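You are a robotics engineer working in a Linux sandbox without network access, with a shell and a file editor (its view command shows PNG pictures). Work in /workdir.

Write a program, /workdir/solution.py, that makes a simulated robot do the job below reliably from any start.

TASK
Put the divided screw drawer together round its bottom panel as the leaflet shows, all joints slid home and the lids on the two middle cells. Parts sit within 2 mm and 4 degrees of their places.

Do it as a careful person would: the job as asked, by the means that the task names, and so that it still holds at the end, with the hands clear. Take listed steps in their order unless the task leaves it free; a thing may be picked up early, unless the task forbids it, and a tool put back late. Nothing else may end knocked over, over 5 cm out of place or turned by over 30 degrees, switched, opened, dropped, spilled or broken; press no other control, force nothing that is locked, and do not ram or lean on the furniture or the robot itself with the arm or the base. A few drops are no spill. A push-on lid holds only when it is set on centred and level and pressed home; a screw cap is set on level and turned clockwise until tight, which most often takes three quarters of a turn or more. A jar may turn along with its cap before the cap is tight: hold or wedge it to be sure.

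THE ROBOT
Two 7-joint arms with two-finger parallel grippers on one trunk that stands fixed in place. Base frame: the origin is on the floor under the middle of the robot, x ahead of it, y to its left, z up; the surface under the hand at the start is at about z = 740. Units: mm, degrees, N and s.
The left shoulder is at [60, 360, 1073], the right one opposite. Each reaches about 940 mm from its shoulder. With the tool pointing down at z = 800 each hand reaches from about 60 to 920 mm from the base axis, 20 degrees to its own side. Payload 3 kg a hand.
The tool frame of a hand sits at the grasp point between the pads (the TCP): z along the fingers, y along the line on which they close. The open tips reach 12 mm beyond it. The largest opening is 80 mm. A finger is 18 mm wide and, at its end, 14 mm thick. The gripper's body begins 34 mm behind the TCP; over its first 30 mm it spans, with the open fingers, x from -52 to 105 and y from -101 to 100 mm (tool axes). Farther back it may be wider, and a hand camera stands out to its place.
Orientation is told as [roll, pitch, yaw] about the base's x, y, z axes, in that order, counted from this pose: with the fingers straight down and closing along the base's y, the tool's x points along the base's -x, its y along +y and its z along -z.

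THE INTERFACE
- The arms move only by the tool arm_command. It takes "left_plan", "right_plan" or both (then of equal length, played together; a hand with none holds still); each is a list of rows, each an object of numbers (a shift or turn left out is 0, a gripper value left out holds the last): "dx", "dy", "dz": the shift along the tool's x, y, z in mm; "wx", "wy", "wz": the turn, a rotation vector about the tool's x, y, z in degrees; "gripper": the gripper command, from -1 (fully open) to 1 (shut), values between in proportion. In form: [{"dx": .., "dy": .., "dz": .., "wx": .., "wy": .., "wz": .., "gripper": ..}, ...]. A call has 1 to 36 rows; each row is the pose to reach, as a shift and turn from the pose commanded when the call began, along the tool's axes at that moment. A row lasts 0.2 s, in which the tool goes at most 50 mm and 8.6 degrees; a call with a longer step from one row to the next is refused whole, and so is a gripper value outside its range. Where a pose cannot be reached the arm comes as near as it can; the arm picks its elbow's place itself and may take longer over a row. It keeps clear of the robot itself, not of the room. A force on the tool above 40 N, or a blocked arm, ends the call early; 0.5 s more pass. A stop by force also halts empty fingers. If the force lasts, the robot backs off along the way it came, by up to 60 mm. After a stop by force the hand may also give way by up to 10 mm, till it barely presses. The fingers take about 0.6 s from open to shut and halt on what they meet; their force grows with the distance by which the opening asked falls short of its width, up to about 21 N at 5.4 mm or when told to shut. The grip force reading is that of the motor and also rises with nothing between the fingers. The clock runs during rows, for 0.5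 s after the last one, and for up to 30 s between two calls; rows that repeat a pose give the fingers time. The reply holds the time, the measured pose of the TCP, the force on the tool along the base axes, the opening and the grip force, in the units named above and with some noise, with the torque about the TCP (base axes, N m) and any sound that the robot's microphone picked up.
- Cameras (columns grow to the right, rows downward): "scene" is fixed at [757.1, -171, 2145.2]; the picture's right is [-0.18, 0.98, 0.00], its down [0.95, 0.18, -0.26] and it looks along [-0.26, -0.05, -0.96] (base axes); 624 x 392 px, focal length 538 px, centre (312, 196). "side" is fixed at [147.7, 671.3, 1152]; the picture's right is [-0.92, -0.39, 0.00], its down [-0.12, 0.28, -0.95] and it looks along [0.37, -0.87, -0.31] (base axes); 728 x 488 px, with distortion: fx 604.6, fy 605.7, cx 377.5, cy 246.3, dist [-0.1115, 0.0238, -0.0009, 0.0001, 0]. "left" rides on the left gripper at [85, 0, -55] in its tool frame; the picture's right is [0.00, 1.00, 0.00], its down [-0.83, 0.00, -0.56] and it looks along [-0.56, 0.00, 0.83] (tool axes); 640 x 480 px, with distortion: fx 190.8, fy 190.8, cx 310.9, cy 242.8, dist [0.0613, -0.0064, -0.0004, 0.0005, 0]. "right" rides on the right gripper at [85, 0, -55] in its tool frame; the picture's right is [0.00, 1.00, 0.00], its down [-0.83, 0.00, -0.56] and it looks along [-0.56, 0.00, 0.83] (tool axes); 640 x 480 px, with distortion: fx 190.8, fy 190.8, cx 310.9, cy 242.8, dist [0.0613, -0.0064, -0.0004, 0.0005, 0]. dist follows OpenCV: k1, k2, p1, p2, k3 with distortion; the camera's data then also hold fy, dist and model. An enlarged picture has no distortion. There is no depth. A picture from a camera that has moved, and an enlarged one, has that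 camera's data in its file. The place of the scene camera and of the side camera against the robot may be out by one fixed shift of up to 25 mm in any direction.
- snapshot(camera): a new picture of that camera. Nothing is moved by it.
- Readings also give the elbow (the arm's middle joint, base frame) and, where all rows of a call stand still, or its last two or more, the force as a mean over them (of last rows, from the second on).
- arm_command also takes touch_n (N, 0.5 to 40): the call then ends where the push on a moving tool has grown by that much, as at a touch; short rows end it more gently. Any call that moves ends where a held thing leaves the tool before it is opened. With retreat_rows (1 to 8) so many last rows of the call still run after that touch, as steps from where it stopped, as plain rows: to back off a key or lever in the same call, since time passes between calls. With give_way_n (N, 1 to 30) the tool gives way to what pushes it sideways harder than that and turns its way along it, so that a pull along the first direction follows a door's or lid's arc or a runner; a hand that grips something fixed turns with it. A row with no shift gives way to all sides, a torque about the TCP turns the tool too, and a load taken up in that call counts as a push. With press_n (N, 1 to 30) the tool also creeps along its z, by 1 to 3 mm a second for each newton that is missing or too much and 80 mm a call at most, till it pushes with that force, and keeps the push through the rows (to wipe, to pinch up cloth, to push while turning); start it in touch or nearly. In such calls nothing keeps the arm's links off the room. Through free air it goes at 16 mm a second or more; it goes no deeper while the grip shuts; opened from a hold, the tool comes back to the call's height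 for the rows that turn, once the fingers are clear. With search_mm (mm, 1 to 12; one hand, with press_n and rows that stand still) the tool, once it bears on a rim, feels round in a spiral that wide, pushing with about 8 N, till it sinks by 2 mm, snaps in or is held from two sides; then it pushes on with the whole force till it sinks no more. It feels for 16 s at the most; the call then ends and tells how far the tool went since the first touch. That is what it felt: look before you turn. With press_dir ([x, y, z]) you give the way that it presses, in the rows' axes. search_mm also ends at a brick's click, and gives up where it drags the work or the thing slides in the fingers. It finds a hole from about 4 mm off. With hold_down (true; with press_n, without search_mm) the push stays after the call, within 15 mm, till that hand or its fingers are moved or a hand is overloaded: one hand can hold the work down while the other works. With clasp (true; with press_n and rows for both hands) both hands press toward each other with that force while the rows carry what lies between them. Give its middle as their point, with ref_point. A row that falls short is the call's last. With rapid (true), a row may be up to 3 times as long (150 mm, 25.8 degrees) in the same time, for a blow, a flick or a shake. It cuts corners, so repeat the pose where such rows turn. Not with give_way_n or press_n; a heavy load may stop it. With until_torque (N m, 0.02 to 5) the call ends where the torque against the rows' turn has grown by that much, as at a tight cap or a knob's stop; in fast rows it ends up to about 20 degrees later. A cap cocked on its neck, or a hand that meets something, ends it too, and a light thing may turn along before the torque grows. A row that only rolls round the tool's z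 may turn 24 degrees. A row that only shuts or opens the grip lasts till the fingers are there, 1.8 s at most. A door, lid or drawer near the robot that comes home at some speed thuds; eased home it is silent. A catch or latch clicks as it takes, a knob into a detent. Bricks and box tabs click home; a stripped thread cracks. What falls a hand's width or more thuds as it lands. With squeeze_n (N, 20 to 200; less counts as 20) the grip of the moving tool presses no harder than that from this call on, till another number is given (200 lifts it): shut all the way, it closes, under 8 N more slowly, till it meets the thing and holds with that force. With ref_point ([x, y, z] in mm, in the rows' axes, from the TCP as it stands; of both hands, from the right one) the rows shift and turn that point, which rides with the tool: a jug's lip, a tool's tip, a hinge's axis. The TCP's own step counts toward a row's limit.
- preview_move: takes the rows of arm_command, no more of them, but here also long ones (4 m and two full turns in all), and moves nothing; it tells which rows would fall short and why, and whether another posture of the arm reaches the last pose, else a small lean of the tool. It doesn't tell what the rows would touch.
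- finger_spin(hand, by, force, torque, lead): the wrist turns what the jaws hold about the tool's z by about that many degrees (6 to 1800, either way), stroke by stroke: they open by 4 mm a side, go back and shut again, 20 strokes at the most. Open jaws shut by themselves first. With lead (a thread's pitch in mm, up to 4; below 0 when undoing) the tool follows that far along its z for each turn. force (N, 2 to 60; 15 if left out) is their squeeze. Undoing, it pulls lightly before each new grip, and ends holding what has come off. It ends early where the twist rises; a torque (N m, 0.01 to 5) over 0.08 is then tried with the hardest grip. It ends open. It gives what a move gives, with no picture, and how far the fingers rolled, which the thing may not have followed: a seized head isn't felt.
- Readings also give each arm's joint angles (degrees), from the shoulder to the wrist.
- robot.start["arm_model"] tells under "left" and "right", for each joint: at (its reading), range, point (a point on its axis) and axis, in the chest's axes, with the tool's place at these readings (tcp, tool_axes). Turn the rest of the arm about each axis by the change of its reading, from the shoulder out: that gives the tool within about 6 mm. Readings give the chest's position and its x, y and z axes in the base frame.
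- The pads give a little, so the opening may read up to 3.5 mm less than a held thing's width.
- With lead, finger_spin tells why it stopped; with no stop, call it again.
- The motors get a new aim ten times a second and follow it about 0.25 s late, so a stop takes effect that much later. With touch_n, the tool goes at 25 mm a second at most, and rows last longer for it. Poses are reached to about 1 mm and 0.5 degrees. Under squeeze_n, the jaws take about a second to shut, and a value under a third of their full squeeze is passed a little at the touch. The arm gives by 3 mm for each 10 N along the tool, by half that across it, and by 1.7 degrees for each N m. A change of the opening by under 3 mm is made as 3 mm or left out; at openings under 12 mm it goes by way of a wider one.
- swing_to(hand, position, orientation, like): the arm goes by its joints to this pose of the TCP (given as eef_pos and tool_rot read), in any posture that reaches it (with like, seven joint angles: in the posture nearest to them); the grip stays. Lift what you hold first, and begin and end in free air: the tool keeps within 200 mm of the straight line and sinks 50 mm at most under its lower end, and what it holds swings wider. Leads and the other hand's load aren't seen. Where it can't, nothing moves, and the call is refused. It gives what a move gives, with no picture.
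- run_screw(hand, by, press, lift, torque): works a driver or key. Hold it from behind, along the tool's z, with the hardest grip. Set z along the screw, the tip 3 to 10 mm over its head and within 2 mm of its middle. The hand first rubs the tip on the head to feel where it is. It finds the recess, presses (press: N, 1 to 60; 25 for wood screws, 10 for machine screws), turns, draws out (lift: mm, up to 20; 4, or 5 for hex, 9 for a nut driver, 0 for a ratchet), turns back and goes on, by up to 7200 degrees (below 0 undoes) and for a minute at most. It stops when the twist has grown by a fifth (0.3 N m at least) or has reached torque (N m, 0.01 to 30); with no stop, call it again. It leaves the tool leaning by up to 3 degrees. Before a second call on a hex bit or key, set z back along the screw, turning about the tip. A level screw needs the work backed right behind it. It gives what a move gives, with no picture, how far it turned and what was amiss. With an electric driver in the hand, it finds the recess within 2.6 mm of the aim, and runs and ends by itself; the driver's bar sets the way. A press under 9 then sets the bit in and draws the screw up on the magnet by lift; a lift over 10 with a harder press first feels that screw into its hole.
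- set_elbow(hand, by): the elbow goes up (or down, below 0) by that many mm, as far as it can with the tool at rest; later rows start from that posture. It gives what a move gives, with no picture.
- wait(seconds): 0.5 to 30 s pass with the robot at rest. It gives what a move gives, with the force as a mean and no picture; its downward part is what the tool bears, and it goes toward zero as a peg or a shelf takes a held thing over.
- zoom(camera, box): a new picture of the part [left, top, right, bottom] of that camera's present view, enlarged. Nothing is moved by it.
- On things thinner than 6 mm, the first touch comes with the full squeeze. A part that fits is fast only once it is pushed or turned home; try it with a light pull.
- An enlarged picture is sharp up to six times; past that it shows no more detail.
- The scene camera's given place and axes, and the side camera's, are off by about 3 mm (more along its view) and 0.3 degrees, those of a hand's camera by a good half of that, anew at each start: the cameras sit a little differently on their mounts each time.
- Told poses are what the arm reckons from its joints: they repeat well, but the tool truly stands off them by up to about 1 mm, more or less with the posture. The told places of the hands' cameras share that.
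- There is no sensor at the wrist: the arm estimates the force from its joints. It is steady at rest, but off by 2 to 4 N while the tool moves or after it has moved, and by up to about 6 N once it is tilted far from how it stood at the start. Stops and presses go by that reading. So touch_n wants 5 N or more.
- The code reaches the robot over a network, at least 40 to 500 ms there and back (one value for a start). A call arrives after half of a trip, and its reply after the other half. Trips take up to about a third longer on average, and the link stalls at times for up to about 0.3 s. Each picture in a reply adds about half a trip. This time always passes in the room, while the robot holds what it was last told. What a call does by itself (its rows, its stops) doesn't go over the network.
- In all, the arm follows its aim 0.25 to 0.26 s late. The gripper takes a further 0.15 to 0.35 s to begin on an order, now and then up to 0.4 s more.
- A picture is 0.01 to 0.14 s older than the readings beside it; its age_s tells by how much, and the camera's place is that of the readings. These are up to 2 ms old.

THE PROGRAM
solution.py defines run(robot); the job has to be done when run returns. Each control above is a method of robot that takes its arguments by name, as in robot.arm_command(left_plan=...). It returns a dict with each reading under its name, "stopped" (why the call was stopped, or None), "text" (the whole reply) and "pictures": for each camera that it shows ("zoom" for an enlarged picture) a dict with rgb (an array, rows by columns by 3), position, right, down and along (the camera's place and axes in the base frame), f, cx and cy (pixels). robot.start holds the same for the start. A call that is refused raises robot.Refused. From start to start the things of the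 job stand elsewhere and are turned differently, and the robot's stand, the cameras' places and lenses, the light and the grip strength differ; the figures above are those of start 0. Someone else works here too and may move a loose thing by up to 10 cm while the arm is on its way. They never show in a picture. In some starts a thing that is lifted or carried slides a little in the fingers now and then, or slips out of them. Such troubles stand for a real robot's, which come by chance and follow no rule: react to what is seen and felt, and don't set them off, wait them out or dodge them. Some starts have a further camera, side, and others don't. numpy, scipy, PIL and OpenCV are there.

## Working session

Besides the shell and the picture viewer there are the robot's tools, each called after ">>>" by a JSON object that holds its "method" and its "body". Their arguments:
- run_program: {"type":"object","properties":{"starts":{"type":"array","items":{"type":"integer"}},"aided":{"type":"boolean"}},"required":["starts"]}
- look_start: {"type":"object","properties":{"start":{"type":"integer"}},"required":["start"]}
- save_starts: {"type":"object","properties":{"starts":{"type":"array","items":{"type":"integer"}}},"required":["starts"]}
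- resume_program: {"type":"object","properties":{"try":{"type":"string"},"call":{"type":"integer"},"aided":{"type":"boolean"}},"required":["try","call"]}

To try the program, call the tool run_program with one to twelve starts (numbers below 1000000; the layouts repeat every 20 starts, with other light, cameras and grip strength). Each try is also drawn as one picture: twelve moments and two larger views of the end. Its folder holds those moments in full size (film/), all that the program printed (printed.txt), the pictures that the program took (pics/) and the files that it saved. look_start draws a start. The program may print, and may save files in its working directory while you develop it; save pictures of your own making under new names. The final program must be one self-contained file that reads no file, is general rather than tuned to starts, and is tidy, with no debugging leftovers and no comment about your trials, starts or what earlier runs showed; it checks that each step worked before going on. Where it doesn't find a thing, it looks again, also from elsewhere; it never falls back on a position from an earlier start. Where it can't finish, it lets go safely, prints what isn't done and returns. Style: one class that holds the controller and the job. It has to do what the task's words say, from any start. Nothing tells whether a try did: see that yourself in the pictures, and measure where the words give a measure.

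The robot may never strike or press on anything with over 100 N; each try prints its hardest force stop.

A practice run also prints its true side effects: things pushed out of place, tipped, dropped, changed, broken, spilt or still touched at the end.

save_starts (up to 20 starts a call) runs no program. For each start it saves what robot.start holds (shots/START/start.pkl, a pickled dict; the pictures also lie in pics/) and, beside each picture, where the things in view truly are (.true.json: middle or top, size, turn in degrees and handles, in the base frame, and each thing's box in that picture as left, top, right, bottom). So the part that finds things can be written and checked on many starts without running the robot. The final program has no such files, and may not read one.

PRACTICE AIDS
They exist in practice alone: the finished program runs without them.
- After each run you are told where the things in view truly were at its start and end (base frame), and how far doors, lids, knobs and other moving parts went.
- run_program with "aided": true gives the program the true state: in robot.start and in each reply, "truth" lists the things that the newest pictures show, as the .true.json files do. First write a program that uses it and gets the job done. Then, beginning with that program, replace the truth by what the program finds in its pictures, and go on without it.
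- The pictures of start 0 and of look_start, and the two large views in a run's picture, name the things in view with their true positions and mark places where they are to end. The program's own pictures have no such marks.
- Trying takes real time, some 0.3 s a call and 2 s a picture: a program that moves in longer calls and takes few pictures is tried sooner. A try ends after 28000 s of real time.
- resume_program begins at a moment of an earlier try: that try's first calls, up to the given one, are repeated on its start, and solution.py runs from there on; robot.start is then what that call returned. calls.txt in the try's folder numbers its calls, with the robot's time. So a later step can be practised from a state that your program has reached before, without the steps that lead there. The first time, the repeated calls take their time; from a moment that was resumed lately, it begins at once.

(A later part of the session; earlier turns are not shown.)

```bash
cd /workdir/dev && cat src/b_vision.py
```

```text
# ---------------------------------------------------------------- pictures

def make_view(picture, hand, tool, gap):
    told = np.eye(4)
    told[:3, :3] = Rotation.from_matrix(np.array([picture[k] for k in ("right", "down", "along")]).T).as_matrix()
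    told[:3, 3] = picture["position"]
    image = cv2.GaussianBlur(np.asarray(picture["rgb"], np.float32), (0, 0), 0.8)
    return Record(image=image, told=told, camera=told, hand=hand, tool=tool, gap=gap, f=picture["f"],
                  centre=np.array([picture["cx"], picture["cy"]]) - 0.5, dist=picture.get("dist"))


def project(view, points):
    """Pixel places of points; those behind the camera land far outside the picture."""
    q = apply(inv(view.camera), points)
    x = np.clip(q[..., :2] / np.maximum(q[..., 2:], 1e-3), -2.5, 2.5)
    if view.dist is not None:
        r2 = np.minimum((x * x).sum(-1, keepdims=True), 5.0)
        x = x * (1 + view.dist[0] * r2 + view.dist[1] * r2 * r2)
    return np.where(q[..., 2:] > 1, x * view.f + view.centre, -1e4)


def hidden(eye, points, solids):
    """Which points lie behind one of the boxes."""
    out = np.zeros(len(points), bool)
    for T, (lo, hi) in solids:
        back = inv(T)
        start = apply(back, eye)
        ray = apply(back, points) - start + 1e-9
        a, b = (lo + 0.4 - start) / ray, (hi - 0.4 - start) / ray
        enter, leave = np.minimum(a, b).max(1), np.maximum(a, b).min(1)
        out |= (enter < leave) & (enter < 1) & (leave > 0)
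    return out


def in_sight(view, points, solids=(), border=3):
    uv = project(view, points)
    seen = ((uv > border) & (uv < np.array(view.image.shape[1::-1]) - 1 - border)).all(1)
    seen[seen] = ~hidden(view.camera[:3, 3], points[seen], list(solids) + hand_outline(view.tool, view.gap))
    return seen


def sample(view, uv):
    uv = uv.astype(np.float32)
    return cv2.remap(view.image, uv[..., 0], uv[..., 1], cv2.INTER_CUBIC, borderMode=cv2.BORDER_REPLICATE)


def is_mat(rgb):
    """From 0 to 1: how much a colour is the green of the mat."""
    return np.clip((np.log((rgb[..., 1] + 4) / (np.maximum(rgb[..., 0], 0) + 4)) - 0.12) / 0.14, 0, 1)


# ---------------------------------------------------------------- fitting shapes to the edges in pictures

def trace(views, things, others, reach, top_only):
    """Looks across the things' visible edges, `reach` mm to both sides, for steps in colour."""
    solids = solids_of(list(things) + list(others))
    slots = np.arange(-20, 21)
    found = []
    for (number, view), (owner, t) in product(enumerate(views), enumerate(things)):
        eye, R = view.camera[:3, 3], t.T[:3, :3]
        points, along = apply(t.T, t.shape.points), t.shape.along @ R.T
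        n1, n2, ray = t.shape.n1 @ R.T, t.shape.n2 @ R.T, unit(eye - points)
        f1, f2 = (n1 * ray).sum(1), (n2 * ray).sum(1)
        top = ((n1[:, 2] > 0.6) & (f1 > 0)) | ((n2[:, 2] > 0.6) & (f2 > 0))
        keep = top if top_only else top | (np.maximum(f1, f2) > 0.02)
        across = unit(np.cross(along, ray))
        middle = unit(n1 + n2)
        rim = across * np.sign((across * middle).sum(1, keepdims=True))
        points = points + ROUNDING * np.where((f1 * f2 < 0)[:, None], rim, middle)
        for side in (-1.0, 1.0):
            keep[keep] = in_sight(view, (points + side * across + 3 * ray)[keep], solids, 5)
        keep[keep] = in_sight(view, points[keep], solids, 5)
        if not keep.any():
            continue
        points, along, across = points[keep], along[keep], across[keep]
        uv = project(view, points)
        way, slide = project(view, points + across) - uv, project(view, points + along) - uv
        pixel = 1 / np.linalg.norm(way, axis=1)
        step = np.maximum(pixel, reach / 19)
        line = uv[:, None] + (way * step[:, None])[:, None] * slots[:, None]
        profile = sum(sample(view, line + k * unit(slide)[:, None]) for k in (-1.2, 0, 1.2)) / 3
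        slope = np.sqrt((np.diff(profile, axis=1) ** 2).mean(2))
        a, b, c = slope[:, :-2], slope[:, 1:-1], slope[:, 2:]
        peak = (b > a) & (b >= c)
        offset = (slots[1:-2] + 0.5 + np.where(peak, (a - c) / (2 * (a - 2 * b + c) - 1e-6), 0)) * step[:, None]
        excess = np.maximum(b - 1.2 - 0.12 * b.max(1, keepdims=True), 0)
        aloft = (f1 * f2 < 0)[keep] & (points[:, 2] > TABLE + 30)
        weight = np.where(aloft, 1.0, np.where(top[keep], 0.7, 0.2)) * np.minimum(np.linalg.norm(slide, axis=1), 1)
        found.append((points, across, pixel, step, offset, peak * excess / (excess + 6), weight,
                      np.hypot(0.7 * step, t.shape.blur), np.full(len(points), number), np.full(len(points), owner)))
    if not found:
        return None
    names = "points", "across", "pixel", "step", "offset", "strength", "weight", "width", "view", "owner"
    return Record(**{name: np.concatenate(column) for name, column in zip(names, zip(*found))})


def leverage(edges, frame):
    """How far each edge point moves across its edge for a small step of the frame."""
    across = edges.across @ frame[:3, :3]
    return np.c_[across, np.radians(np.cross(apply(inv(frame), edges.points), across))]


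def rarity(J, most):
    """More weight for the few edge points that tell of a direction of which the others tell nothing."""
    return np.clip((np.abs(J) / (np.abs(J).mean(0) + 1e-6)).max(1), 1, most)


def best_shift(edges, J, window):
    """Tries all steps within the window and gives the one that puts the most edges on steps in colour."""
    grain = np.median(edges.step)
    axes = [np.linspace(-w, w, 2 * int(min(12, np.ceil(w * np.abs(j).max() / grain))) + 1) for w, j in zip(window, J.T)]
    steps = np.array(list(product(*axes)))
    blurred = cv2.GaussianBlur(edges.strength, (7, 1), 1.1)
    weight = edges.weight * rarity(J[:, np.array(window) > 0], 3)
    pick = np.arange(0, len(J), len(J) // 1500 + 1)
    slot = np.rint(steps @ (J[pick] / edges.step[pick, None]).T + 18.5).astype(int)
    return steps[np.argmax(blurred[pick, np.clip(slot, 0, 37)] @ weight[pick])]


def settle(edges, J, sigma, step, done, gates):
    """Robust least squares for the step; `done` is the way already gone from the prior, whose spread is sigma."""
    prior = 1 / np.maximum(np.array(sigma, float), 1e-5) ** 2
    noise = 15 * (0.1 ** 2 + (0.25 * edges.pixel) ** 2)
    for gate in gates:
        pull = edges.strength * np.exp(-0.5 * ((edges.offset - (J @ step)[:, None]) / edges.width[:, None] / gate) ** 2)
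        total = pull.sum(1)
        trust = total / (total + 0.06)
        weight = edges.weight * trust / noise
        info = (J.T * weight) @ J + np.diag(prior)
        step = np.linalg.solve(info, (J.T * weight) @ ((pull * edges.offset).sum(1) / (total + 1e-9)) - prior * done)
    return Record(step=step, trust=trust, support=np.average(trust, weights=edges.weight + 1e-9), seen=edges.weight.sum(),
                  merit=np.average(trust, weights=edges.weight * rarity(J[:, :2], 5) + 1e-9))


def fit(views, things, others=(), sigma=(20, 20, 0, 0, 0, 10), window=(0,) * 6, frame=None, top_only=True):
    """The rigid motion of the things, searched within the window along the frame's axes, that fits the pictures.

    The result holds the motion (in the base frame), the share of the edges that the pictures support and how
    much edge was in sight. The things themselves are left where they are.
    """
    frame = things[0].T if frame is None else frame
    done, result = np.zeros(6), None
    size = max(np.linalg.norm(apply(inv(frame) @ t.T, t.shape.corners), axis=1).max() for t in things)
    for first in (True, False, False):
        here = frame @ to_pose(done)
        moved = [thing(t.kind, here @ inv(frame) @ t.T) for t in things]
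        search = first and any(window)
        reach = np.linalg.norm(window[:3]) + np.radians(max(window[3:])) * size if search else 2.0
        edges = trace(views, moved, others, reach, top_only and not search)
        if edges is None or len(edges.points) < 12:
            return Record(motion=np.eye(4), step=np.zeros(6), support=0.0, merit=0.0, seen=0.0)
        J = leverage(edges, here)
        start = best_shift(edges, J, window) if search else np.zeros(6)
        result = settle(edges, J, sigma, start, done, (2.5, 2, 1.5, 1.2, 1, 1) if first else (1.5, 1.2, 1, 1))
        done = to_step(to_pose(done) @ to_pose(result.step))
    result.step, result.motion = done, frame @ to_pose(done) @ inv(frame)
    return result


def fit_from(starts, views, kind, others, worth=lambda result: result.merit, **options):
    """The best of the fits of one thing that begin at each of several poses."""
    results = [fit(views, [thing(kind, T)], others, **options) for T in starts]
    for result, T in zip(results, starts):
        result.T = result.motion @ T
    return max(results, key=worth)


def fit_together(views, things, others, sigmas, lenses, lens_sigma, reach):
    """Moves each thing by itself, and corrects the cameras, till all pictures agree. Pictures with the same number
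    in `lenses` share one correction. Gives the share of each thing's edges that the pictures support."""
    starts = [t.T for t in things], [view.camera for view in views]
    sigma = np.array(list(sigmas) + [lens_sigma] * (max(lenses) + 1), float)
    done = np.zeros_like(sigma)
    for reach, gates in ((reach, np.linspace(reach, 2, 5)), (3, (2.5, 2, 1.5, 1)), (2, (1.5, 1, 1))):
        edges = trace(views, things, others, reach, True)
        if edges is None:
            return np.zeros(len(things))
        J = np.zeros((len(edges.points), *done.shape))
        for number, t in enumerate(things):
            J[edges.owner == number, number] = leverage(edges, t.T)[edges.owner == number]
        for number, (view, lens) in enumerate(zip(views, lenses)):
            J[edges.view == number, len(things) + lens] = -leverage(edges, view.camera)[edges.view == number]
        result = settle(edges, J.reshape(len(J), -1), sigma.ravel(), np.zeros(done.size), done.ravel(), gates)
        done += result.step.reshape(done.shape)
        for t, T, step in zip(things, starts[0], done):
            t.T = T @ to_pose(step)
        for view, T, lens in zip(views, starts[1], lenses):
            view.camera = T @ to_pose(done[len(things) + lens])
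    totals = [np.bincount(edges.owner, weight, len(things)) for weight in (edges.weight * result.trust, edges.weight)]
    return totals[0] / (totals[1] + 1)


# ---------------------------------------------------------------- searching the table

CELL = 2.0
MAP_ORIGIN = np.array([60.0, -1000.0])
MAP_SHAPE = (560, 860)
MAP_POINTS = MAP_ORIGIN + CELL * np.dstack(np.indices(MAP_SHAPE))


def plan_view(views, z, solids=()):
    """The pictures laid flat at height z: where mat shows, what is seen at all, and the direction of edges."""
    grid = np.dstack([MAP_POINTS, np.full(MAP_SHAPE, z)])
    mat, count, field = (np.zeros(MAP_SHAPE, kind) for kind in (np.float32, np.float32, np.complex64))
    for view in views:
        coarse = grid[::4, ::4]
        seen = in_sight(view, coarse.reshape(-1, 3), solids).reshape(coarse.shape[:2])
        seen &= unit(view.camera[:3, 3] - coarse)[..., 2] > 0.45
        seen = cv2.erode(seen.astype(np.uint8), np.ones((3, 3))).repeat(4, 0).repeat(4, 1)
        flat = sample(view, project(view, grid))
        slope = (cv2.Sobel(flat, -1, 0, 1) + 1j * cv2.Sobel(flat, -1, 1, 0)) / 8
        turn = (slope ** 2).mean(2)
        field += seen * turn / (np.abs(turn) + 25)
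        mat = np.maximum(mat, seen * is_mat(flat))
        count += seen
    field /= np.maximum(count, 1)
    field = np.dstack([cv2.GaussianBlur(f, (0, 0), 1.1) for f in (field.real.copy(), field.imag.copy())])
    return Record(mat=mat, seen=count > 0, field=field)


def map_cells(points):
    cells = np.rint((np.asarray(points)[..., :2] - MAP_ORIGIN) / CELL).astype(int)
    return tuple(np.moveaxis(np.clip(cells, 0, np.array(MAP_SHAPE) - 1), -1, 0))


def top_face(t, count):
    """Points round the thing's upper face, and their outward directions."""
    lo, hi = t.shape.solids[0]
    up = np.argmax(np.abs(t.T[2, :3]))
    points, normals = [], []
    for axis, end in product((k for k in range(3) if k != up), (0, 1)):
        run = 3 - up - axis
        n = int(np.clip((hi[run] - lo[run]) / 20, 1, count))
        for s in (np.arange(n) + 0.5) / n:
            q = np.zeros(3)
            q[[up, axis, run]] = (hi if t.T[2, up] > 0 else lo)[up], (lo, hi)[end][axis], lo[run] + s * (hi - lo)[run]
            points.append(q)
            normals.append(np.eye(3)[axis] * (2 * end - 1))
    return apply(t.T, points), np.array(normals) @ t.T[:3, :3].T


def scan(plans, things, allowed, yaws, count, on_mat=True):
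    """The likeliest places on the table for a group of things given at the origin; plans(z) is a plan view."""
    points, normals = (np.concatenate(c) for c in zip(*(top_face(t, 5) for t in things)))
    ring = points + 9 * normals
    ring = ring[~hidden_from_above(ring, things)]
    rows, columns = np.nonzero(allowed[80:-80, 80:-80])
    if not len(rows):
        return []
    lo, hi = np.array([rows.min(), columns.min()]) + 80, np.array([rows.max(), columns.max()]) + 81

    def cut(layer, point):
        i, j = np.clip(np.rint(point[:2] / CELL).astype(int), -80, 80)
        return layer[lo[0] + i:hi[0] + i:2, lo[1] + j:hi[1] + j:2]

    scores = []
    for yaw in yaws:
        turn, score = pose(yaw=yaw), 0
        for p, n in zip(apply(turn, points), apply(turn, normals)):
            plan = plans(round(p[2]))
            field = cut(plan.field, p)
            score = score + (1.5 * (field[..., 0] * (n[0] ** 2 - n[1] ** 2) + field[..., 1] * (2 * n[0] * n[1]))
                             - cut(plan.mat, p - 3 * n)) / len(points)
        for p in apply(turn, ring) if on_mat else ():
            score += cut(plans(round(points[:, 2].min())).mat, p) / len(ring)
        scores.append(np.where(cut(allowed, np.zeros(2)), score, -9))
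    scores, found = np.array(scores), []
    for _ in range(count):
        k, i, j = np.unravel_index(np.argmax(scores), scores.shape)
        found.append((scores[k, i, j], pose(*(MAP_ORIGIN + CELL * (lo + 2 * np.array([i, j]))), 0, yaws[k])))
        scores[np.abs(wrap(np.array(yaws) - yaws[k])) < 20, max(i - 4, 0):i + 5, max(j - 4, 0):j + 5] = -9
    return found


def hidden_from_above(points, things, margin=4.0):
    out = np.zeros(len(points), bool)
    for t in things:
        local = apply(inv(t.T), np.c_[points[:, :2], np.full(len(points), t.T[2, 3])])
        out |= (np.abs(local) < t.shape.half + margin).all(1)
    return out


def footprint(corners):
    cover = np.zeros(MAP_SHAPE, np.uint8)
    return cv2.fillConvexPoly(cover, cv2.convexHull(np.column_stack(map_cells(corners)[::-1]).astype(np.int32)), 1) > 0


def widened(layer, margin):
    size = 2 * round(margin / CELL) + 1
    return cv2.dilate(layer, cv2.getStructuringElement(cv2.MORPH_ELLIPSE, (size, size)))


def height_map(ground, things, margin=4.0):
    """The height of the ground with the things on it, each made wider by the margin."""
    heights = ground.copy()
    for T, solid in solids_of(things):
        corners = apply(T, list(product(*solid.T)))
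        heights = np.maximum(heights, footprint(corners) * np.float32(corners[:, 2].max()))
    return widened(heights, margin)


def above(heights, points, clearance=0.5):
    return (points[..., 2] > heights[map_cells(points)] + clearance).all(-1)


def narrowed(mask, margin):
    return widened((~mask).astype(np.uint8), margin) == 0


def largest(mask):
    _, labels, stats, _ = cv2.connectedComponentsWithStats(mask.astype(np.uint8))
    return labels == 1 + np.argmax(np.r_[stats[1:, cv2.CC_STAT_AREA], 0])


def mat_of(plan):
    """The whole mat, with what stands on it."""
    green = largest(widened(narrowed(plan.mat > 0.5, 6).astype(np.uint8), 6) > 0)
    return footprint(MAP_POINTS[green]) if green.any() else green


def ground_of(views, things, mat):
    """The height of the table. The large thing on it that is no part is the leaflet, which leans back."""
    plan = plan_view(views, TABLE, solids_of(things))
    core = largest(narrowed(mat & plan.seen & (plan.mat < 0.5), 30))
    behind = np.maximum.accumulate(widened(core.astype(np.uint8), 30), axis=0)
    return (TABLE + 2.2 * CELL * np.cumsum(behind, axis=0)).astype(np.float32)



# ---------------------------------------------------------------- searching for a fallen part

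def strange_edges(view, things):
    """The direction of a picture's edges, as a doubled angle, where the things do not account for them."""
    turn = (((cv2.Sobel(view.image, -1, 1, 0) + 1j * cv2.Sobel(view.image, -1, 0, 1)) / 8) ** 2).mean(2)
    known = np.zeros(turn.shape, np.uint8)
    edges = trace([view], things, (), 2.0, False)
    if edges:
        known[tuple(np.rint(project(view, edges.points)).astype(int).T[::-1])] = 1
    field = turn / (np.abs(turn) + 4) * (1 - cv2.dilate(known, np.ones((5, 5))))
    return cv2.GaussianBlur(field.real, (0, 0), 1.2) + 1j * cv2.GaussianBlur(field.imag, (0, 0), 1.2)


def evidence(view, starts, ends):
    """How much of each line in space, from -1 to 1, runs along strange edges in the picture."""
    a, b = (project(view, points) @ (1, 1j) for points in (starts, ends))
    uv = a[..., None] + (b - a)[..., None] * np.linspace(0.04, 0.96, 12)
    height, width = view.strange.shape
    inside = (uv.real > 0) & (uv.real < width - 1) & (uv.imag > 0) & (uv.imag < height - 1)
    uv = np.rint(uv * inside)
    field = (view.strange[uv.imag.astype(int), uv.real.astype(int)] * inside).mean(-1)
    return -(field * np.exp(-2j * np.angle(b - a))).real


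def sight_lines(view):
    """The rays to both ends of the longest straight strange edges in an enlarged picture."""
    found = cv2.createLineSegmentDetector(quant=0.8).detect(np.clip(view.image[..., 0], 0, 255).astype(np.uint8))[0]
    ends = np.zeros((0, 2, 2)) if found is None else found.reshape(-1, 2, 2)
    rays = np.dstack([(ends - view.centre) / view.f, np.ones(ends.shape[:2])]) @ view.camera[:3, :3].T
    merit = evidence(view, *(view.camera[:3, 3] + 300 * rays).transpose(1, 0, 2))
    return rays[np.argsort(-(merit - 0.2) * np.linalg.norm(ends[:, 0] - ends[:, 1], axis=1))[:60]]


def strange_lines(views, longest, count):
    """The straight edges in space that the pictures agree on best, as pairs of ends."""
    rays, lines = [sight_lines(view) for view in views], []
    for i, j in permutations(range(len(views)), 2):
        eye, planes = views[i].camera[:3, 3], np.cross(rays[j][:, 0], rays[j][:, 1])
        depths = planes @ (views[j].camera[:3, 3] - eye) / (rays[i] @ planes.T + 1e-9)
        lines.append((eye + depths.transpose(0, 2, 1)[..., None] * rays[i][:, None]).reshape(-1, 2, 3))
    lines = np.concatenate(lines)
    lengths = np.linalg.norm(lines[:, 0] - lines[:, 1], axis=1)
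    likely = (np.abs(lines[..., 2] - TABLE - 75) < 79).all(1) & (lengths > 25) & (lengths < longest + 8)
    lines, lengths = lines[likely], lengths[likely]
    scores = np.sort([evidence(view, lines[:, 0], lines[:, 1]) for view in views], axis=0)[-3:].min(0) * lengths ** 0.5
    best = []
    while len(best) < count and len(lines):
        best.append(lines[np.argmax(scores)])
        apart = np.linalg.norm(np.cross(lines - best[-1][0], unit(best[-1][1] - best[-1][0])), axis=2).max(1) > 3
        lines, scores = lines[apart], scores[apart]
    return best


def box_evidence(views, poses, half, axes=(0, 1, 2)):
    """For a box at each of the poses: the length of its edges along these axes that the pictures support."""
    total = 0
    for axis, signs in product(axes, product((-1, 1), repeat=2)):
        middle, way = np.insert(signs, axis, 0) * half, np.eye(3)[axis] * half
        starts, ends = (poses[:, :3, :3] @ (middle + s * way) + poses[:, :3, 3] for s in (-1, 1))
        for view in views:
            eyes = np.einsum("nji,nj->ni", poses[:, :3, :3], view.camera[:3, 3] - poses[:, :3, 3])
            facing = ((eyes - middle) * np.sign(middle)).max(1) > 0
            total = total + facing * 2 * half[axis] * (evidence(view, starts, ends) - 0.15)
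    return total / len(views)


def poses_along(line, views, shape):
    """The likeliest poses, with their evidence, of a part that has one of its long edges on the line."""
    lo, hi = shape.solids[0]
    half, length = (hi - lo) / 2, np.linalg.norm(line[1] - line[0])
    way = unit(line[1] - line[0])
    frame = pose(*line.mean(0), np.degrees(np.arctan2(way[1], way[0])), -np.degrees(np.arcsin(way[2])))
    rolled = frame @ rollings() @ pose(0, *half[1:])
    lowest = (rolled @ np.c_[shape.corners * (0, 1, 1) * half / shape.half, np.ones(8)].T)[:, 2].min(1)
    scores = box_evidence(views, rolled, half * (length / 2 / half[0], 1, 1), [0]) - 999 * (lowest < TABLE - 4)
    play = max(half[0] - length / 2, 0) + 8
    for _ in range(3):
        k = np.argmax(scores)
        scores[max(k - 4, 0):k + 5] = -np.inf
        slid = rolled[k] @ np.array([pose(x) for x in np.arange(-play, play, 2)])
        totals = box_evidence(views, slid, half)
        yield totals.max(), slid[totals.argmax()] @ pose(*-(lo + hi) / 2)


@cache
def rollings():
    return np.array([pose(yaw=flip) @ pose(roll=roll) for flip in (0, 180) for roll in range(0, 360, 2)])


def sunk(part, things):
    """The share of the part that lies in the table or in other things."""
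    lo, hi = part.shape.solids[0]
    points = apply(part.T, lo + (hi - lo) * np.array(list(product(np.linspace(0.1, 0.9, 5), repeat=3))))
    inside = points[:, 2] < TABLE
    for T, (lo, hi) in solids_of(things):
        inside |= ((apply(inv(T), points) > lo) & (apply(inv(T), points) < hi)).all(1)
    return inside.mean()


def find_fallen(views, part, things):
    """The pose in which the pictures show the part among the things; None if they do not. A board is taken to have
    rolled in its fall, but not to have swapped its ends."""
    for view in views:
        view.strange = strange_edges(view, things)
    lines = strange_lines(views, 2 * part.shape.half[0], 24)
    guesses = sorted((guess for line in lines for guess in poses_along(line, views, part.shape)), key=lambda g: -g[0])
    middle, tried, results = pose(*part.shape.solids[0].mean(0)), [], []
    for _, T in guesses:
        corners = apply(T, part.shape.corners)
        if (len(results) == 6 or sunk(thing(part.kind, T), things) > 0.45
                or any(np.linalg.norm(corners[:, None] - other, axis=2).min(1).max() < 7 for other in tried)):
            continue
        flips = [T @ middle @ pose(yaw=180 * (T[:3, 0] @ part.T[:3, 0] < 0), roll=roll) @ inv(middle) for roll in (0, 180)]
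        results.append(fit_from(flips, views, part.kind, things, lambda fit: fit.seen * (fit.support - 0.5),
                                sigma=(5, 5, 5, 5, 3, 3), window=(4, 3, 3, 0, 0, 0), top_only=False))
        tried += [corners, apply(results[-1].T, part.shape.corners)]
    return results
```

```bash
cd /workdir/dev && cat src/c_plan.py
```

```text
# ---------------------------------------------------------------- the leaflet

def leaflet():
    """The steps in their order. A step's place is given in the panel's frame; each of its joints is a point and a
    direction in which the part has to agree with one that is already there."""
    X, Y = (1, 0), (0, 1)
    steps = []

    def add(name, kind, x, y, z, yaw, joints):
        steps.append(Record(name=name, kind=kind, place=pose(x, y, z - 3, yaw), joints=joints))

    def both(*ends):
        return [(owner, point, way) for owner, point in ends for way in (X, Y)]

    add("front", "front", 0, -84.5, 36, 0, both(("panel", (-107, -81)), ("panel", (107, -81))))
    for name, s in (("left side", -1), ("right side", 1)):
        add(name, "side", 109 * s, 0, 36, 90 * s, both(("front", (109 * s, -80))) + [("front", (109 * s, 80), X)])
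    add("back", "back", 0, 84.5, 36, 180, both(("left side", (-109, 80)), ("right side", (109, 80))))
    for i in (-1, 0, 1):
        add(f"short divider {i + 2}", "short", 53 * i, 0, 29, 90,
            both(("front", (53 * i, -78)), ("back", (53 * i, 78))))
    for i, y in enumerate((-26.5, 26.5)):
        add(f"long divider {i + 1}", "long", 0, y, 29, 0, both(("left side", (-105, y)), ("right side", (105, y))))
    for i, x in enumerate((-26.5, 26.5)):
        add(f"lid {i + 1}", "lid", x, 0, 57.5, 0,
            [(f"short divider {i + 1 + k}", (x, y), X) for k in (0, 1) for y in (-20, 20)]
            + [(f"long divider {1 + k}", (x + dx, 0), Y) for k in (0, 1) for dx in (-20, 20)])
    return steps


STEPS = leaflet()
PLACES = {"panel": np.eye(4), **{step.name: step.place for step in STEPS}}
THICKNESS = {"front": 16, "back": 16, "side": 12, "short": 6, "long": 6, "lid": 13}
SYMMETRY = {"short": 180, "long": 180, "panel": 180, "lid": 90}

# Where the fingers take a part, in its own frame: along it and above its middle.
GRIPS = {"front": (0, 26), "back": (0, 26), "side": (10, 26), "short": (10, 17), "long": (34, 17), "lid": (0, 12)}

# How far above its place a part is when its joints first meet, and when the last of them has begun.
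ENTRY = {"front": (7, 7), "back": (72, 69), "side": (72, 63), "short": (66, 66), "long": (66, 66), "lid": (7, 7)}
WALLS = "front", "left side", "right side", "back"

# A little to the safe side of edges that have no lead-in, along and through the part.
BIAS = {"front": (0, -0.6), "back": (0, -0.3), "left side": (-0.3, 0), "right side": (0.3, 0)}

# Where to try next when a part does not go in: along it, through it and turned.
ACROSS = [(0, y, yaw) for y, yaw in ((0, 0), (0, 0), (0.45, 0), (-0.45, 0), (0, 0.3), (0, -0.3), (0.8, 0), (-0.8, 0))]
TRIES = {"front": [(0, 0, 0)], "side": ACROSS, "short": ACROSS, "long": ACROSS,
         "back": [(x, y, 0) for y in (0, -0.5) for x in (0, 0.45, -0.45, 0)],
         "lid": [(0, 0, 0)] * 2 + [(r * np.cos(a), r * np.sin(a), 0) for r in (0.6, 1.1) for a in np.arange(6) * 2.1 + r]}

# How closely a part is lined up: through it, and how many times that along it.
SLACK = {"front": (0.3, 1.2), "back": (0.3, 1.2), "side": (0.3, 1.2), "short": (0.2, 2), "long": (0.2, 1.6), "lid": (0.3, 1)}


def place_of(kind):
    return next(step.place for step in STEPS if step.kind == kind)


def joint_target(step, built):
    """The pose that best meets the step's joints as the built parts really stand."""
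    frames = {name: levelled(built[name].T @ inv(PLACES[name]), TABLE + 3) for name, _, _ in step.joints}
    frame = frames[step.joints[0][0]]
    rows, gaps = [], []
    for name, (x, y), (u, v) in step.joints:
        there = apply(inv(frame) @ frames[name], (x, y, 0))
        rows.append((u, v, np.radians(x * v - y * u)))
        gaps.append((there[0] - x) * u + (there[1] - y) * v)
    shift = np.linalg.lstsq(np.array(rows, float), np.array(gaps), rcond=None)[0]
    return frame @ pose(shift[0], shift[1], 0, shift[2]) @ step.place, np.abs(np.array(rows) @ shift - gaps).max()


def end_errors(part, place):
    """Where the two ends of the part's underside are, seen from where they should be."""
    x, _, z = part.shape.half
    ends = np.array([(-x, 0, -z), (x, 0, -z)])
    return apply(inv(place) @ part.T, ends) - ends


def gaping(errors):
    """By how much the front and the back stand farther apart than they should."""
    return -(errors["front"][:, 1] + errors["back"][::-1, 1]).min()


# ---------------------------------------------------------------- reach

REACH = 310.0, 785.0
WRIST_MIDDLE = {"left": -45.0, "right": 45.0}
WRIST_RANGE = 164.0
PARK = {"left": pose(400, 560, 1060) @ DOWN, "right": pose(400, -600, 1060) @ DOWN}

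# Where the hands look from: first the whole mat, then the same from other sides.
SURVEYS = ([("left", 420, 240, 1080, 0), ("left", 560, 20, 1080, 0),
            ("right", 560, -260, 1080, 0), ("right", 420, -520, 1080, 0)],
           [("right", 620, -520, 1040, 70), ("right", 400, -200, 1000, 0),
            ("left", 400, 0, 1000, 0), ("left", 620, 240, 1040, -70)])


def heading(tool):
    """The tool's turn about the vertical, and the lean that remains."""
    x, y, z, w = Rotation.from_matrix((tool @ DOWN)[:3, :3]).as_quat()
    yaw = np.degrees(2 * np.arctan2(z, w))
    return yaw, to_step(pose(yaw=-yaw) @ tool @ DOWN)[3:]


def bearing(hand, tool):
    x, y = tool[:2, 3] - SHOULDER[hand]
    return np.degrees(np.arctan2(y, x))


def wrist_turn(hand, tool):
    """How far the last joint is from the middle of its range."""
    return wrap(heading(tool)[0] - bearing(hand, tool) - WRIST_MIDDLE[hand])


def stretch(hand, tool):
    """The level distance from the shoulder to the wrist."""
    return np.linalg.norm(apply(tool, (0, 0, -200))[:2] - SHOULDER[hand])


def within_reach(hand, point, margin=20.0):
    """The point, drawn towards the shoulder or pushed from it as far as the arm needs."""
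    out = np.asarray(point[:2]) - SHOULDER[hand]
    return SHOULDER[hand] + unit(out) * np.clip(np.linalg.norm(out), REACH[0] + 2 * margin, REACH[1] - margin)


def straight(hand, start, end, shift, turn):
    """Poses on the straight way between two tool poses; the wrist turns the way that its range allows."""
    yaws = [wrist_turn(hand, T) + bearing(hand, T) + WRIST_MIDDLE[hand] for T in (start, end)]
    if abs(wrap(yaws[1] - yaws[0])) < 12:
        yaws[1] = yaws[0] + wrap(yaws[1] - yaws[0])
    a, b = (np.r_[T[:3, 3], yaw, heading(T)[1]] for T, yaw in zip((start, end), yaws))
    count = int(np.ceil(max(np.linalg.norm(b[:3] - a[:3]) / shift, np.linalg.norm(b[3:] - a[3:]) / turn, 0.5)))
    return [pose(*q[:4]) @ to_pose(np.r_[0, 0, 0, q[4:]]) @ DOWN for q in np.linspace(a, b, count + 1)[1:]]


@cache
def grips_for(kind):
    """The ways to hold a part, each with its cost: the part's pose in the tool's frame."""
    along, up = GRIPS[kind]
    if kind == "lid":
        return [(2 * lean + flip % 90, inv(pose(0, 0, up + lean / 10, flip, lean) @ DOWN))
                for flip in range(0, 360, 45) for lean in (0, 15, 28)]
    return [(3 * abs(aside), inv(pose(yaw=flip) @ pose(-along - aside, 0, up) @ DOWN))
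            for flip in (0, 180) for aside in ((0, 45) if kind == "long" else (0, 25))]


def carries(part, end, heights):
    """The hands and grips that can take the part to a pose, each with a cost for its discomfort."""
    options, kind = [], part.kind
    fingers = hand_points(THICKNESS[kind] + 16)
    for cost, grip in grips_for(kind):
        taking = part.T @ inv(grip)
        if not above(heights, apply(taking, fingers)):
            continue
        for hand, turn in product(SHOULDER, range(0, 360, SYMMETRY.get(kind, 360))):
            tools = taking, end @ pose(yaw=turn) @ inv(grip)
            spans = np.array([stretch(hand, T) for T in tools])
            strain = np.maximum(REACH[0] - spans, 0).sum() + 3 * np.maximum(spans - REACH[1], 0).sum()
            if strain < 55:
                twist = [abs(wrist_turn(hand, T)) for T in tools]
                if max(twist) < WRIST_RANGE - 6:
                    comfort = cost + 4 * strain + max(twist) + 0.2 * sum(twist) + 0.4 * spans.sum()
                    options.append(Record(cost=comfort, hand=hand, part=part, grip=grip, turn=turn, tools=tools))
    return options


# ---------------------------------------------------------------- room to build

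def spread_out(sites, points):
    """The points as they lie for each site (x, y, yaw)."""
    turn = np.exp(1j * np.radians(sites[:, 2:]))
    flat = (points[:, 0] + 1j * points[:, 1]) * turn + sites[:, :1] + 1j * sites[:, 1:2]
    return np.stack([flat.real, flat.imag, np.broadcast_to(points[:, 2], flat.shape)], -1)


def site_of(T):
    return np.array([T[0, 3], T[1, 3], yaw_of(T)])


PUSH_COST = 100.0
RELAY_COST = 250.0


def site_costs(sites, ground, mat, things):
    """How unfit each site is for building. It needs room round the drawer and round the hands at its walls, and
    every board's place has to lie within reach, best that of a hand that can also fetch the board."""
    outline = border((-127, -92.5), (127, 92.5), TABLE + 1)
    hands = [apply(raised(PLACES[name], TABLE + 3) @ pose(0, 0, 26, flip) @ DOWN, hand_points(26))
             for name in WALLS for flip in (0, 180)]
    costs = np.where(mat[map_cells(spread_out(sites, outline))].all(1), 0.0, np.inf)
    for step in STEPS:
        spans = np.linalg.norm(spread_out(sites, step.place[None, :3, 3])[..., :2] - list(SHOULDER.values()), axis=2)
        excess = np.maximum(np.maximum(REACH[0] + 30 - spans, spans - REACH[1] + 30), 0)
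        strain = np.where(excess < 45, excess ** 2 / 20, np.inf)
        parts = [t for t in things if t.kind == step.kind]
        for t in parts:
            remote = np.linalg.norm(t.T[:2, 3] - list(SHOULDER.values()), axis=1) > REACH[1]
            costs += (strain + RELAY_COST * remote).min(1) / len(parts)
    for margin, penalty in ((5, np.inf), (12, 50), (20, 30)):
        heights = height_map(ground, [t for t in things if t.kind != "front"], margin)
        for points in [outline] + hands:
            live = np.nonzero(np.isfinite(costs))[0]
            costs[live[~above(heights, spread_out(sites[live], points))]] += penalty / (1 if points is outline else 8)
    return costs


def line_of_force(depth, width, bend):
    """How far aside from its middle the panel has to be pushed to turn by `bend` degrees a millimetre."""
    x, y = np.array(list(product((-depth, depth), (-width, width)))).T
    vx, vy = unit(np.c_[1 - np.radians(bend) * y, np.radians(bend) * x]).T
    return (y * vx - x * vy).mean() / vx.mean()


@cache
def ways_to_push():
    """Pushes with the open fingertips on an edge of the panel, in the panel's frame. The panel runs square to
    that edge, on a curve whose line of force passes between the fingers or through one of them."""
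    ways = []
    for side, share in product(range(4), (0, -0.55, 0.55, -1, 1)):
        depth, width = SHAPES["panel"].half[[side % 2, 1 - side % 2]]
        bend = share * width / 300
        line = line_of_force(depth, width, bend)
        edge, half_turn = pose(yaw=90 * side), pose(yaw=10 * bend)
        stances = [(25, pose(-54, line, 12, flip)) for flip in (-90, 90)]
        for (lean, flip), (cost, middle) in product(((0, 0), (0, 180), (16, 180), (30, 0)), (
                (0, np.clip(line, 53 - width, width - 53)), (25, line - 47), (25, line + 47))):
            stances.append((cost + lean / 2, pose(-lean / 10, middle, -lean / 60, 0, lean) @ pose(-9, 0, 12, flip)))
        for cost, stance in stances:
            tool = edge @ pose(-depth, 0, -1.9) @ stance @ DOWN
            ways.append(Record(tool=tool, approach=pose(*(-9 * edge[:3, 0])) @ tool,
                               stride=edge @ half_turn @ pose(20) @ half_turn @ inv(edge),
                               cost=PUSH_COST + 12 * abs(share) + cost))
    return ways


def try_push(sites, way, high, low):
    """For each site and each number of strides for which a push is possible: the site's number, the hand's,
    the strides, and the site that is reached. The hand has to stay above `high` and the panel above `low`."""
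    rim = border((-107.5, -81), (107.5, 81), TABLE + 3, 25)
    numbers, able, rows = np.arange(len(sites)), np.ones((len(sites), 2), bool), []
    for strides in range(8):
        tool = raised(way.tool if strides else way.approach, TABLE + 3)
        if strides:
            sites = np.c_[spread_out(sites, way.stride[None, :3, 3])[:, 0, :2], sites[:, 2] + yaw_of(way.stride)]
        out = spread_out(sites, apply(tool, [(0, 0, -200)]))[..., :2] - list(SHOULDER.values())
        span = np.linalg.norm(out, axis=2)
        twist = sites[:, 2:] + heading(tool)[0] - np.degrees(np.arctan2(out[..., 1], out[..., 0]))
        able &= (span > REACH[0]) & (span < REACH[1] + 8) & (np.abs(wrap(twist - list(WRIST_MIDDLE.values()))) < 145)
        free = able.any(1)
        free[free] = above(high, spread_out(sites[free], apply(tool, hand_points(80))), -0.7)
        if strides:
            free[free] = above(low, spread_out(sites[free], rim))
            rows.append(np.c_[numbers, np.where(able, span, np.inf).argmin(1), np.full(len(sites), strides), sites][free])
        numbers, able, sites = numbers[free], able[free], sites[free]
    return np.concatenate(rows)


def plan_pushes(start, ground, mat, things, barred=()):
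    """The pushes, if any are worth it, that bring the panel to a good site; None if there is no way.
    The first push is none of the barred ways."""
    ways = ways_to_push()
    high = height_map(ground, things, 7)
    low = np.where(mat, height_map(ground, [t for t in things if bottom_of(t) < TABLE + 7], 3), np.inf)
    sites, costs, plans, visited = site_of(start)[None], np.zeros(1), [()], np.zeros(0)
    least, best = np.inf, None
    for depth in range(6):
        totals = costs + site_costs(sites, ground, mat, things)
        if totals.min() < least:
            least, best = totals.min(), plans[totals.argmin()]
        if least < costs.min() + PUSH_COST + 20 or depth == 5:
            break
        tried = [(n, try_push(sites, way, high, low)) for n, way in enumerate(ways) if depth or n not in barred]
        rows = np.concatenate([np.c_[np.full(len(r), n), r, costs[r[:, 0].astype(int)] + ways[n].cost + 2 * r[:, 2]]
                               for n, r in tried])
        rows = rows[np.argsort(rows[:, 7])]
        cells, first = np.unique(np.rint(np.c_[rows[:, 4:6] / 14, rows[:, 6] % 180 / 7]) @ (1e6, 1e3, 1), return_index=True)
        rows, visited = rows[first[~np.isin(cells, visited)]], np.r_[visited, cells]
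        if not len(rows):
            break
        plans = [plans[parent] + ((n, hand, strides),) for n, parent, hand, strides in rows[:, :4].astype(int)]
        sites, costs = rows[:, 4:7], rows[:, 7]
    if best is None:
        return None
    pushes = []
    for n, hand, strides in best:
        panels = np.array([start @ np.linalg.matrix_power(ways[n].stride, k) for k in range(strides + 1)])
        tools = np.array([start @ ways[n].approach, *(panels[1:] @ ways[n].tool)])
        pushes.append(Record(way=n, hand=list(SHOULDER)[hand], tools=tools, panels=panels))
        start = panels[-1]
    return pushes


def drawer_at(T):
    return [thing(step.kind, T @ step.place) for step in STEPS[:4]] + [thing("panel", T)]


def sweep(pushes):
    """The heights that the panel and the low parts of the hands take up on their way."""
    heights = np.full(MAP_SHAPE, TABLE, np.float32)
    for push in pushes:
        points = np.concatenate([apply(T, SHAPES["panel"].corners) for T in push.panels]
                                + [apply(T, hand_points(80)) for T in push.tools])
        heights[footprint(points[points[:, 2] < TABLE + 32])] = TABLE + 1
    return widened(heights, 10)


def awkwardness(T, things, ground):
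    """How hard it is for the hands to bring the walls to a panel at this pose."""
    return sum(min([option.cost for t in things if t.kind == step.kind for option in carries(t, T @ step.place, ground)],
                   default=5000) for step in STEPS[:4])


def free_spots(part, heights, mat):
    """Places on the mat where the part can stand, those with room round them and near it first."""
    room = CELL * cv2.distanceTransform((mat & (heights <= TABLE)).astype(np.uint8), cv2.DIST_L2, 5)
    sites = np.array(list(product(range(240, 860, 20), range(-800, 500, 20), range(0, 360, 45))), float)
    sites[:, 2] += yaw_of(part.T)
    half = part.shape.half
    clear = room[map_cells(spread_out(sites, border(-half[:2], half[:2], 0, 15)))].min(1)
    cost = np.linalg.norm(sites[:, :2] - part.T[:2, 3], axis=1) - 4 * np.minimum(clear, 80)
    order = np.argsort(cost + np.abs(wrap(sites[:, 2] - yaw_of(part.T))))
    return [pose(x, y, TABLE + half[2], yaw) for x, y, yaw in sites[order[clear[order] > 25]][:2400:6]]
```

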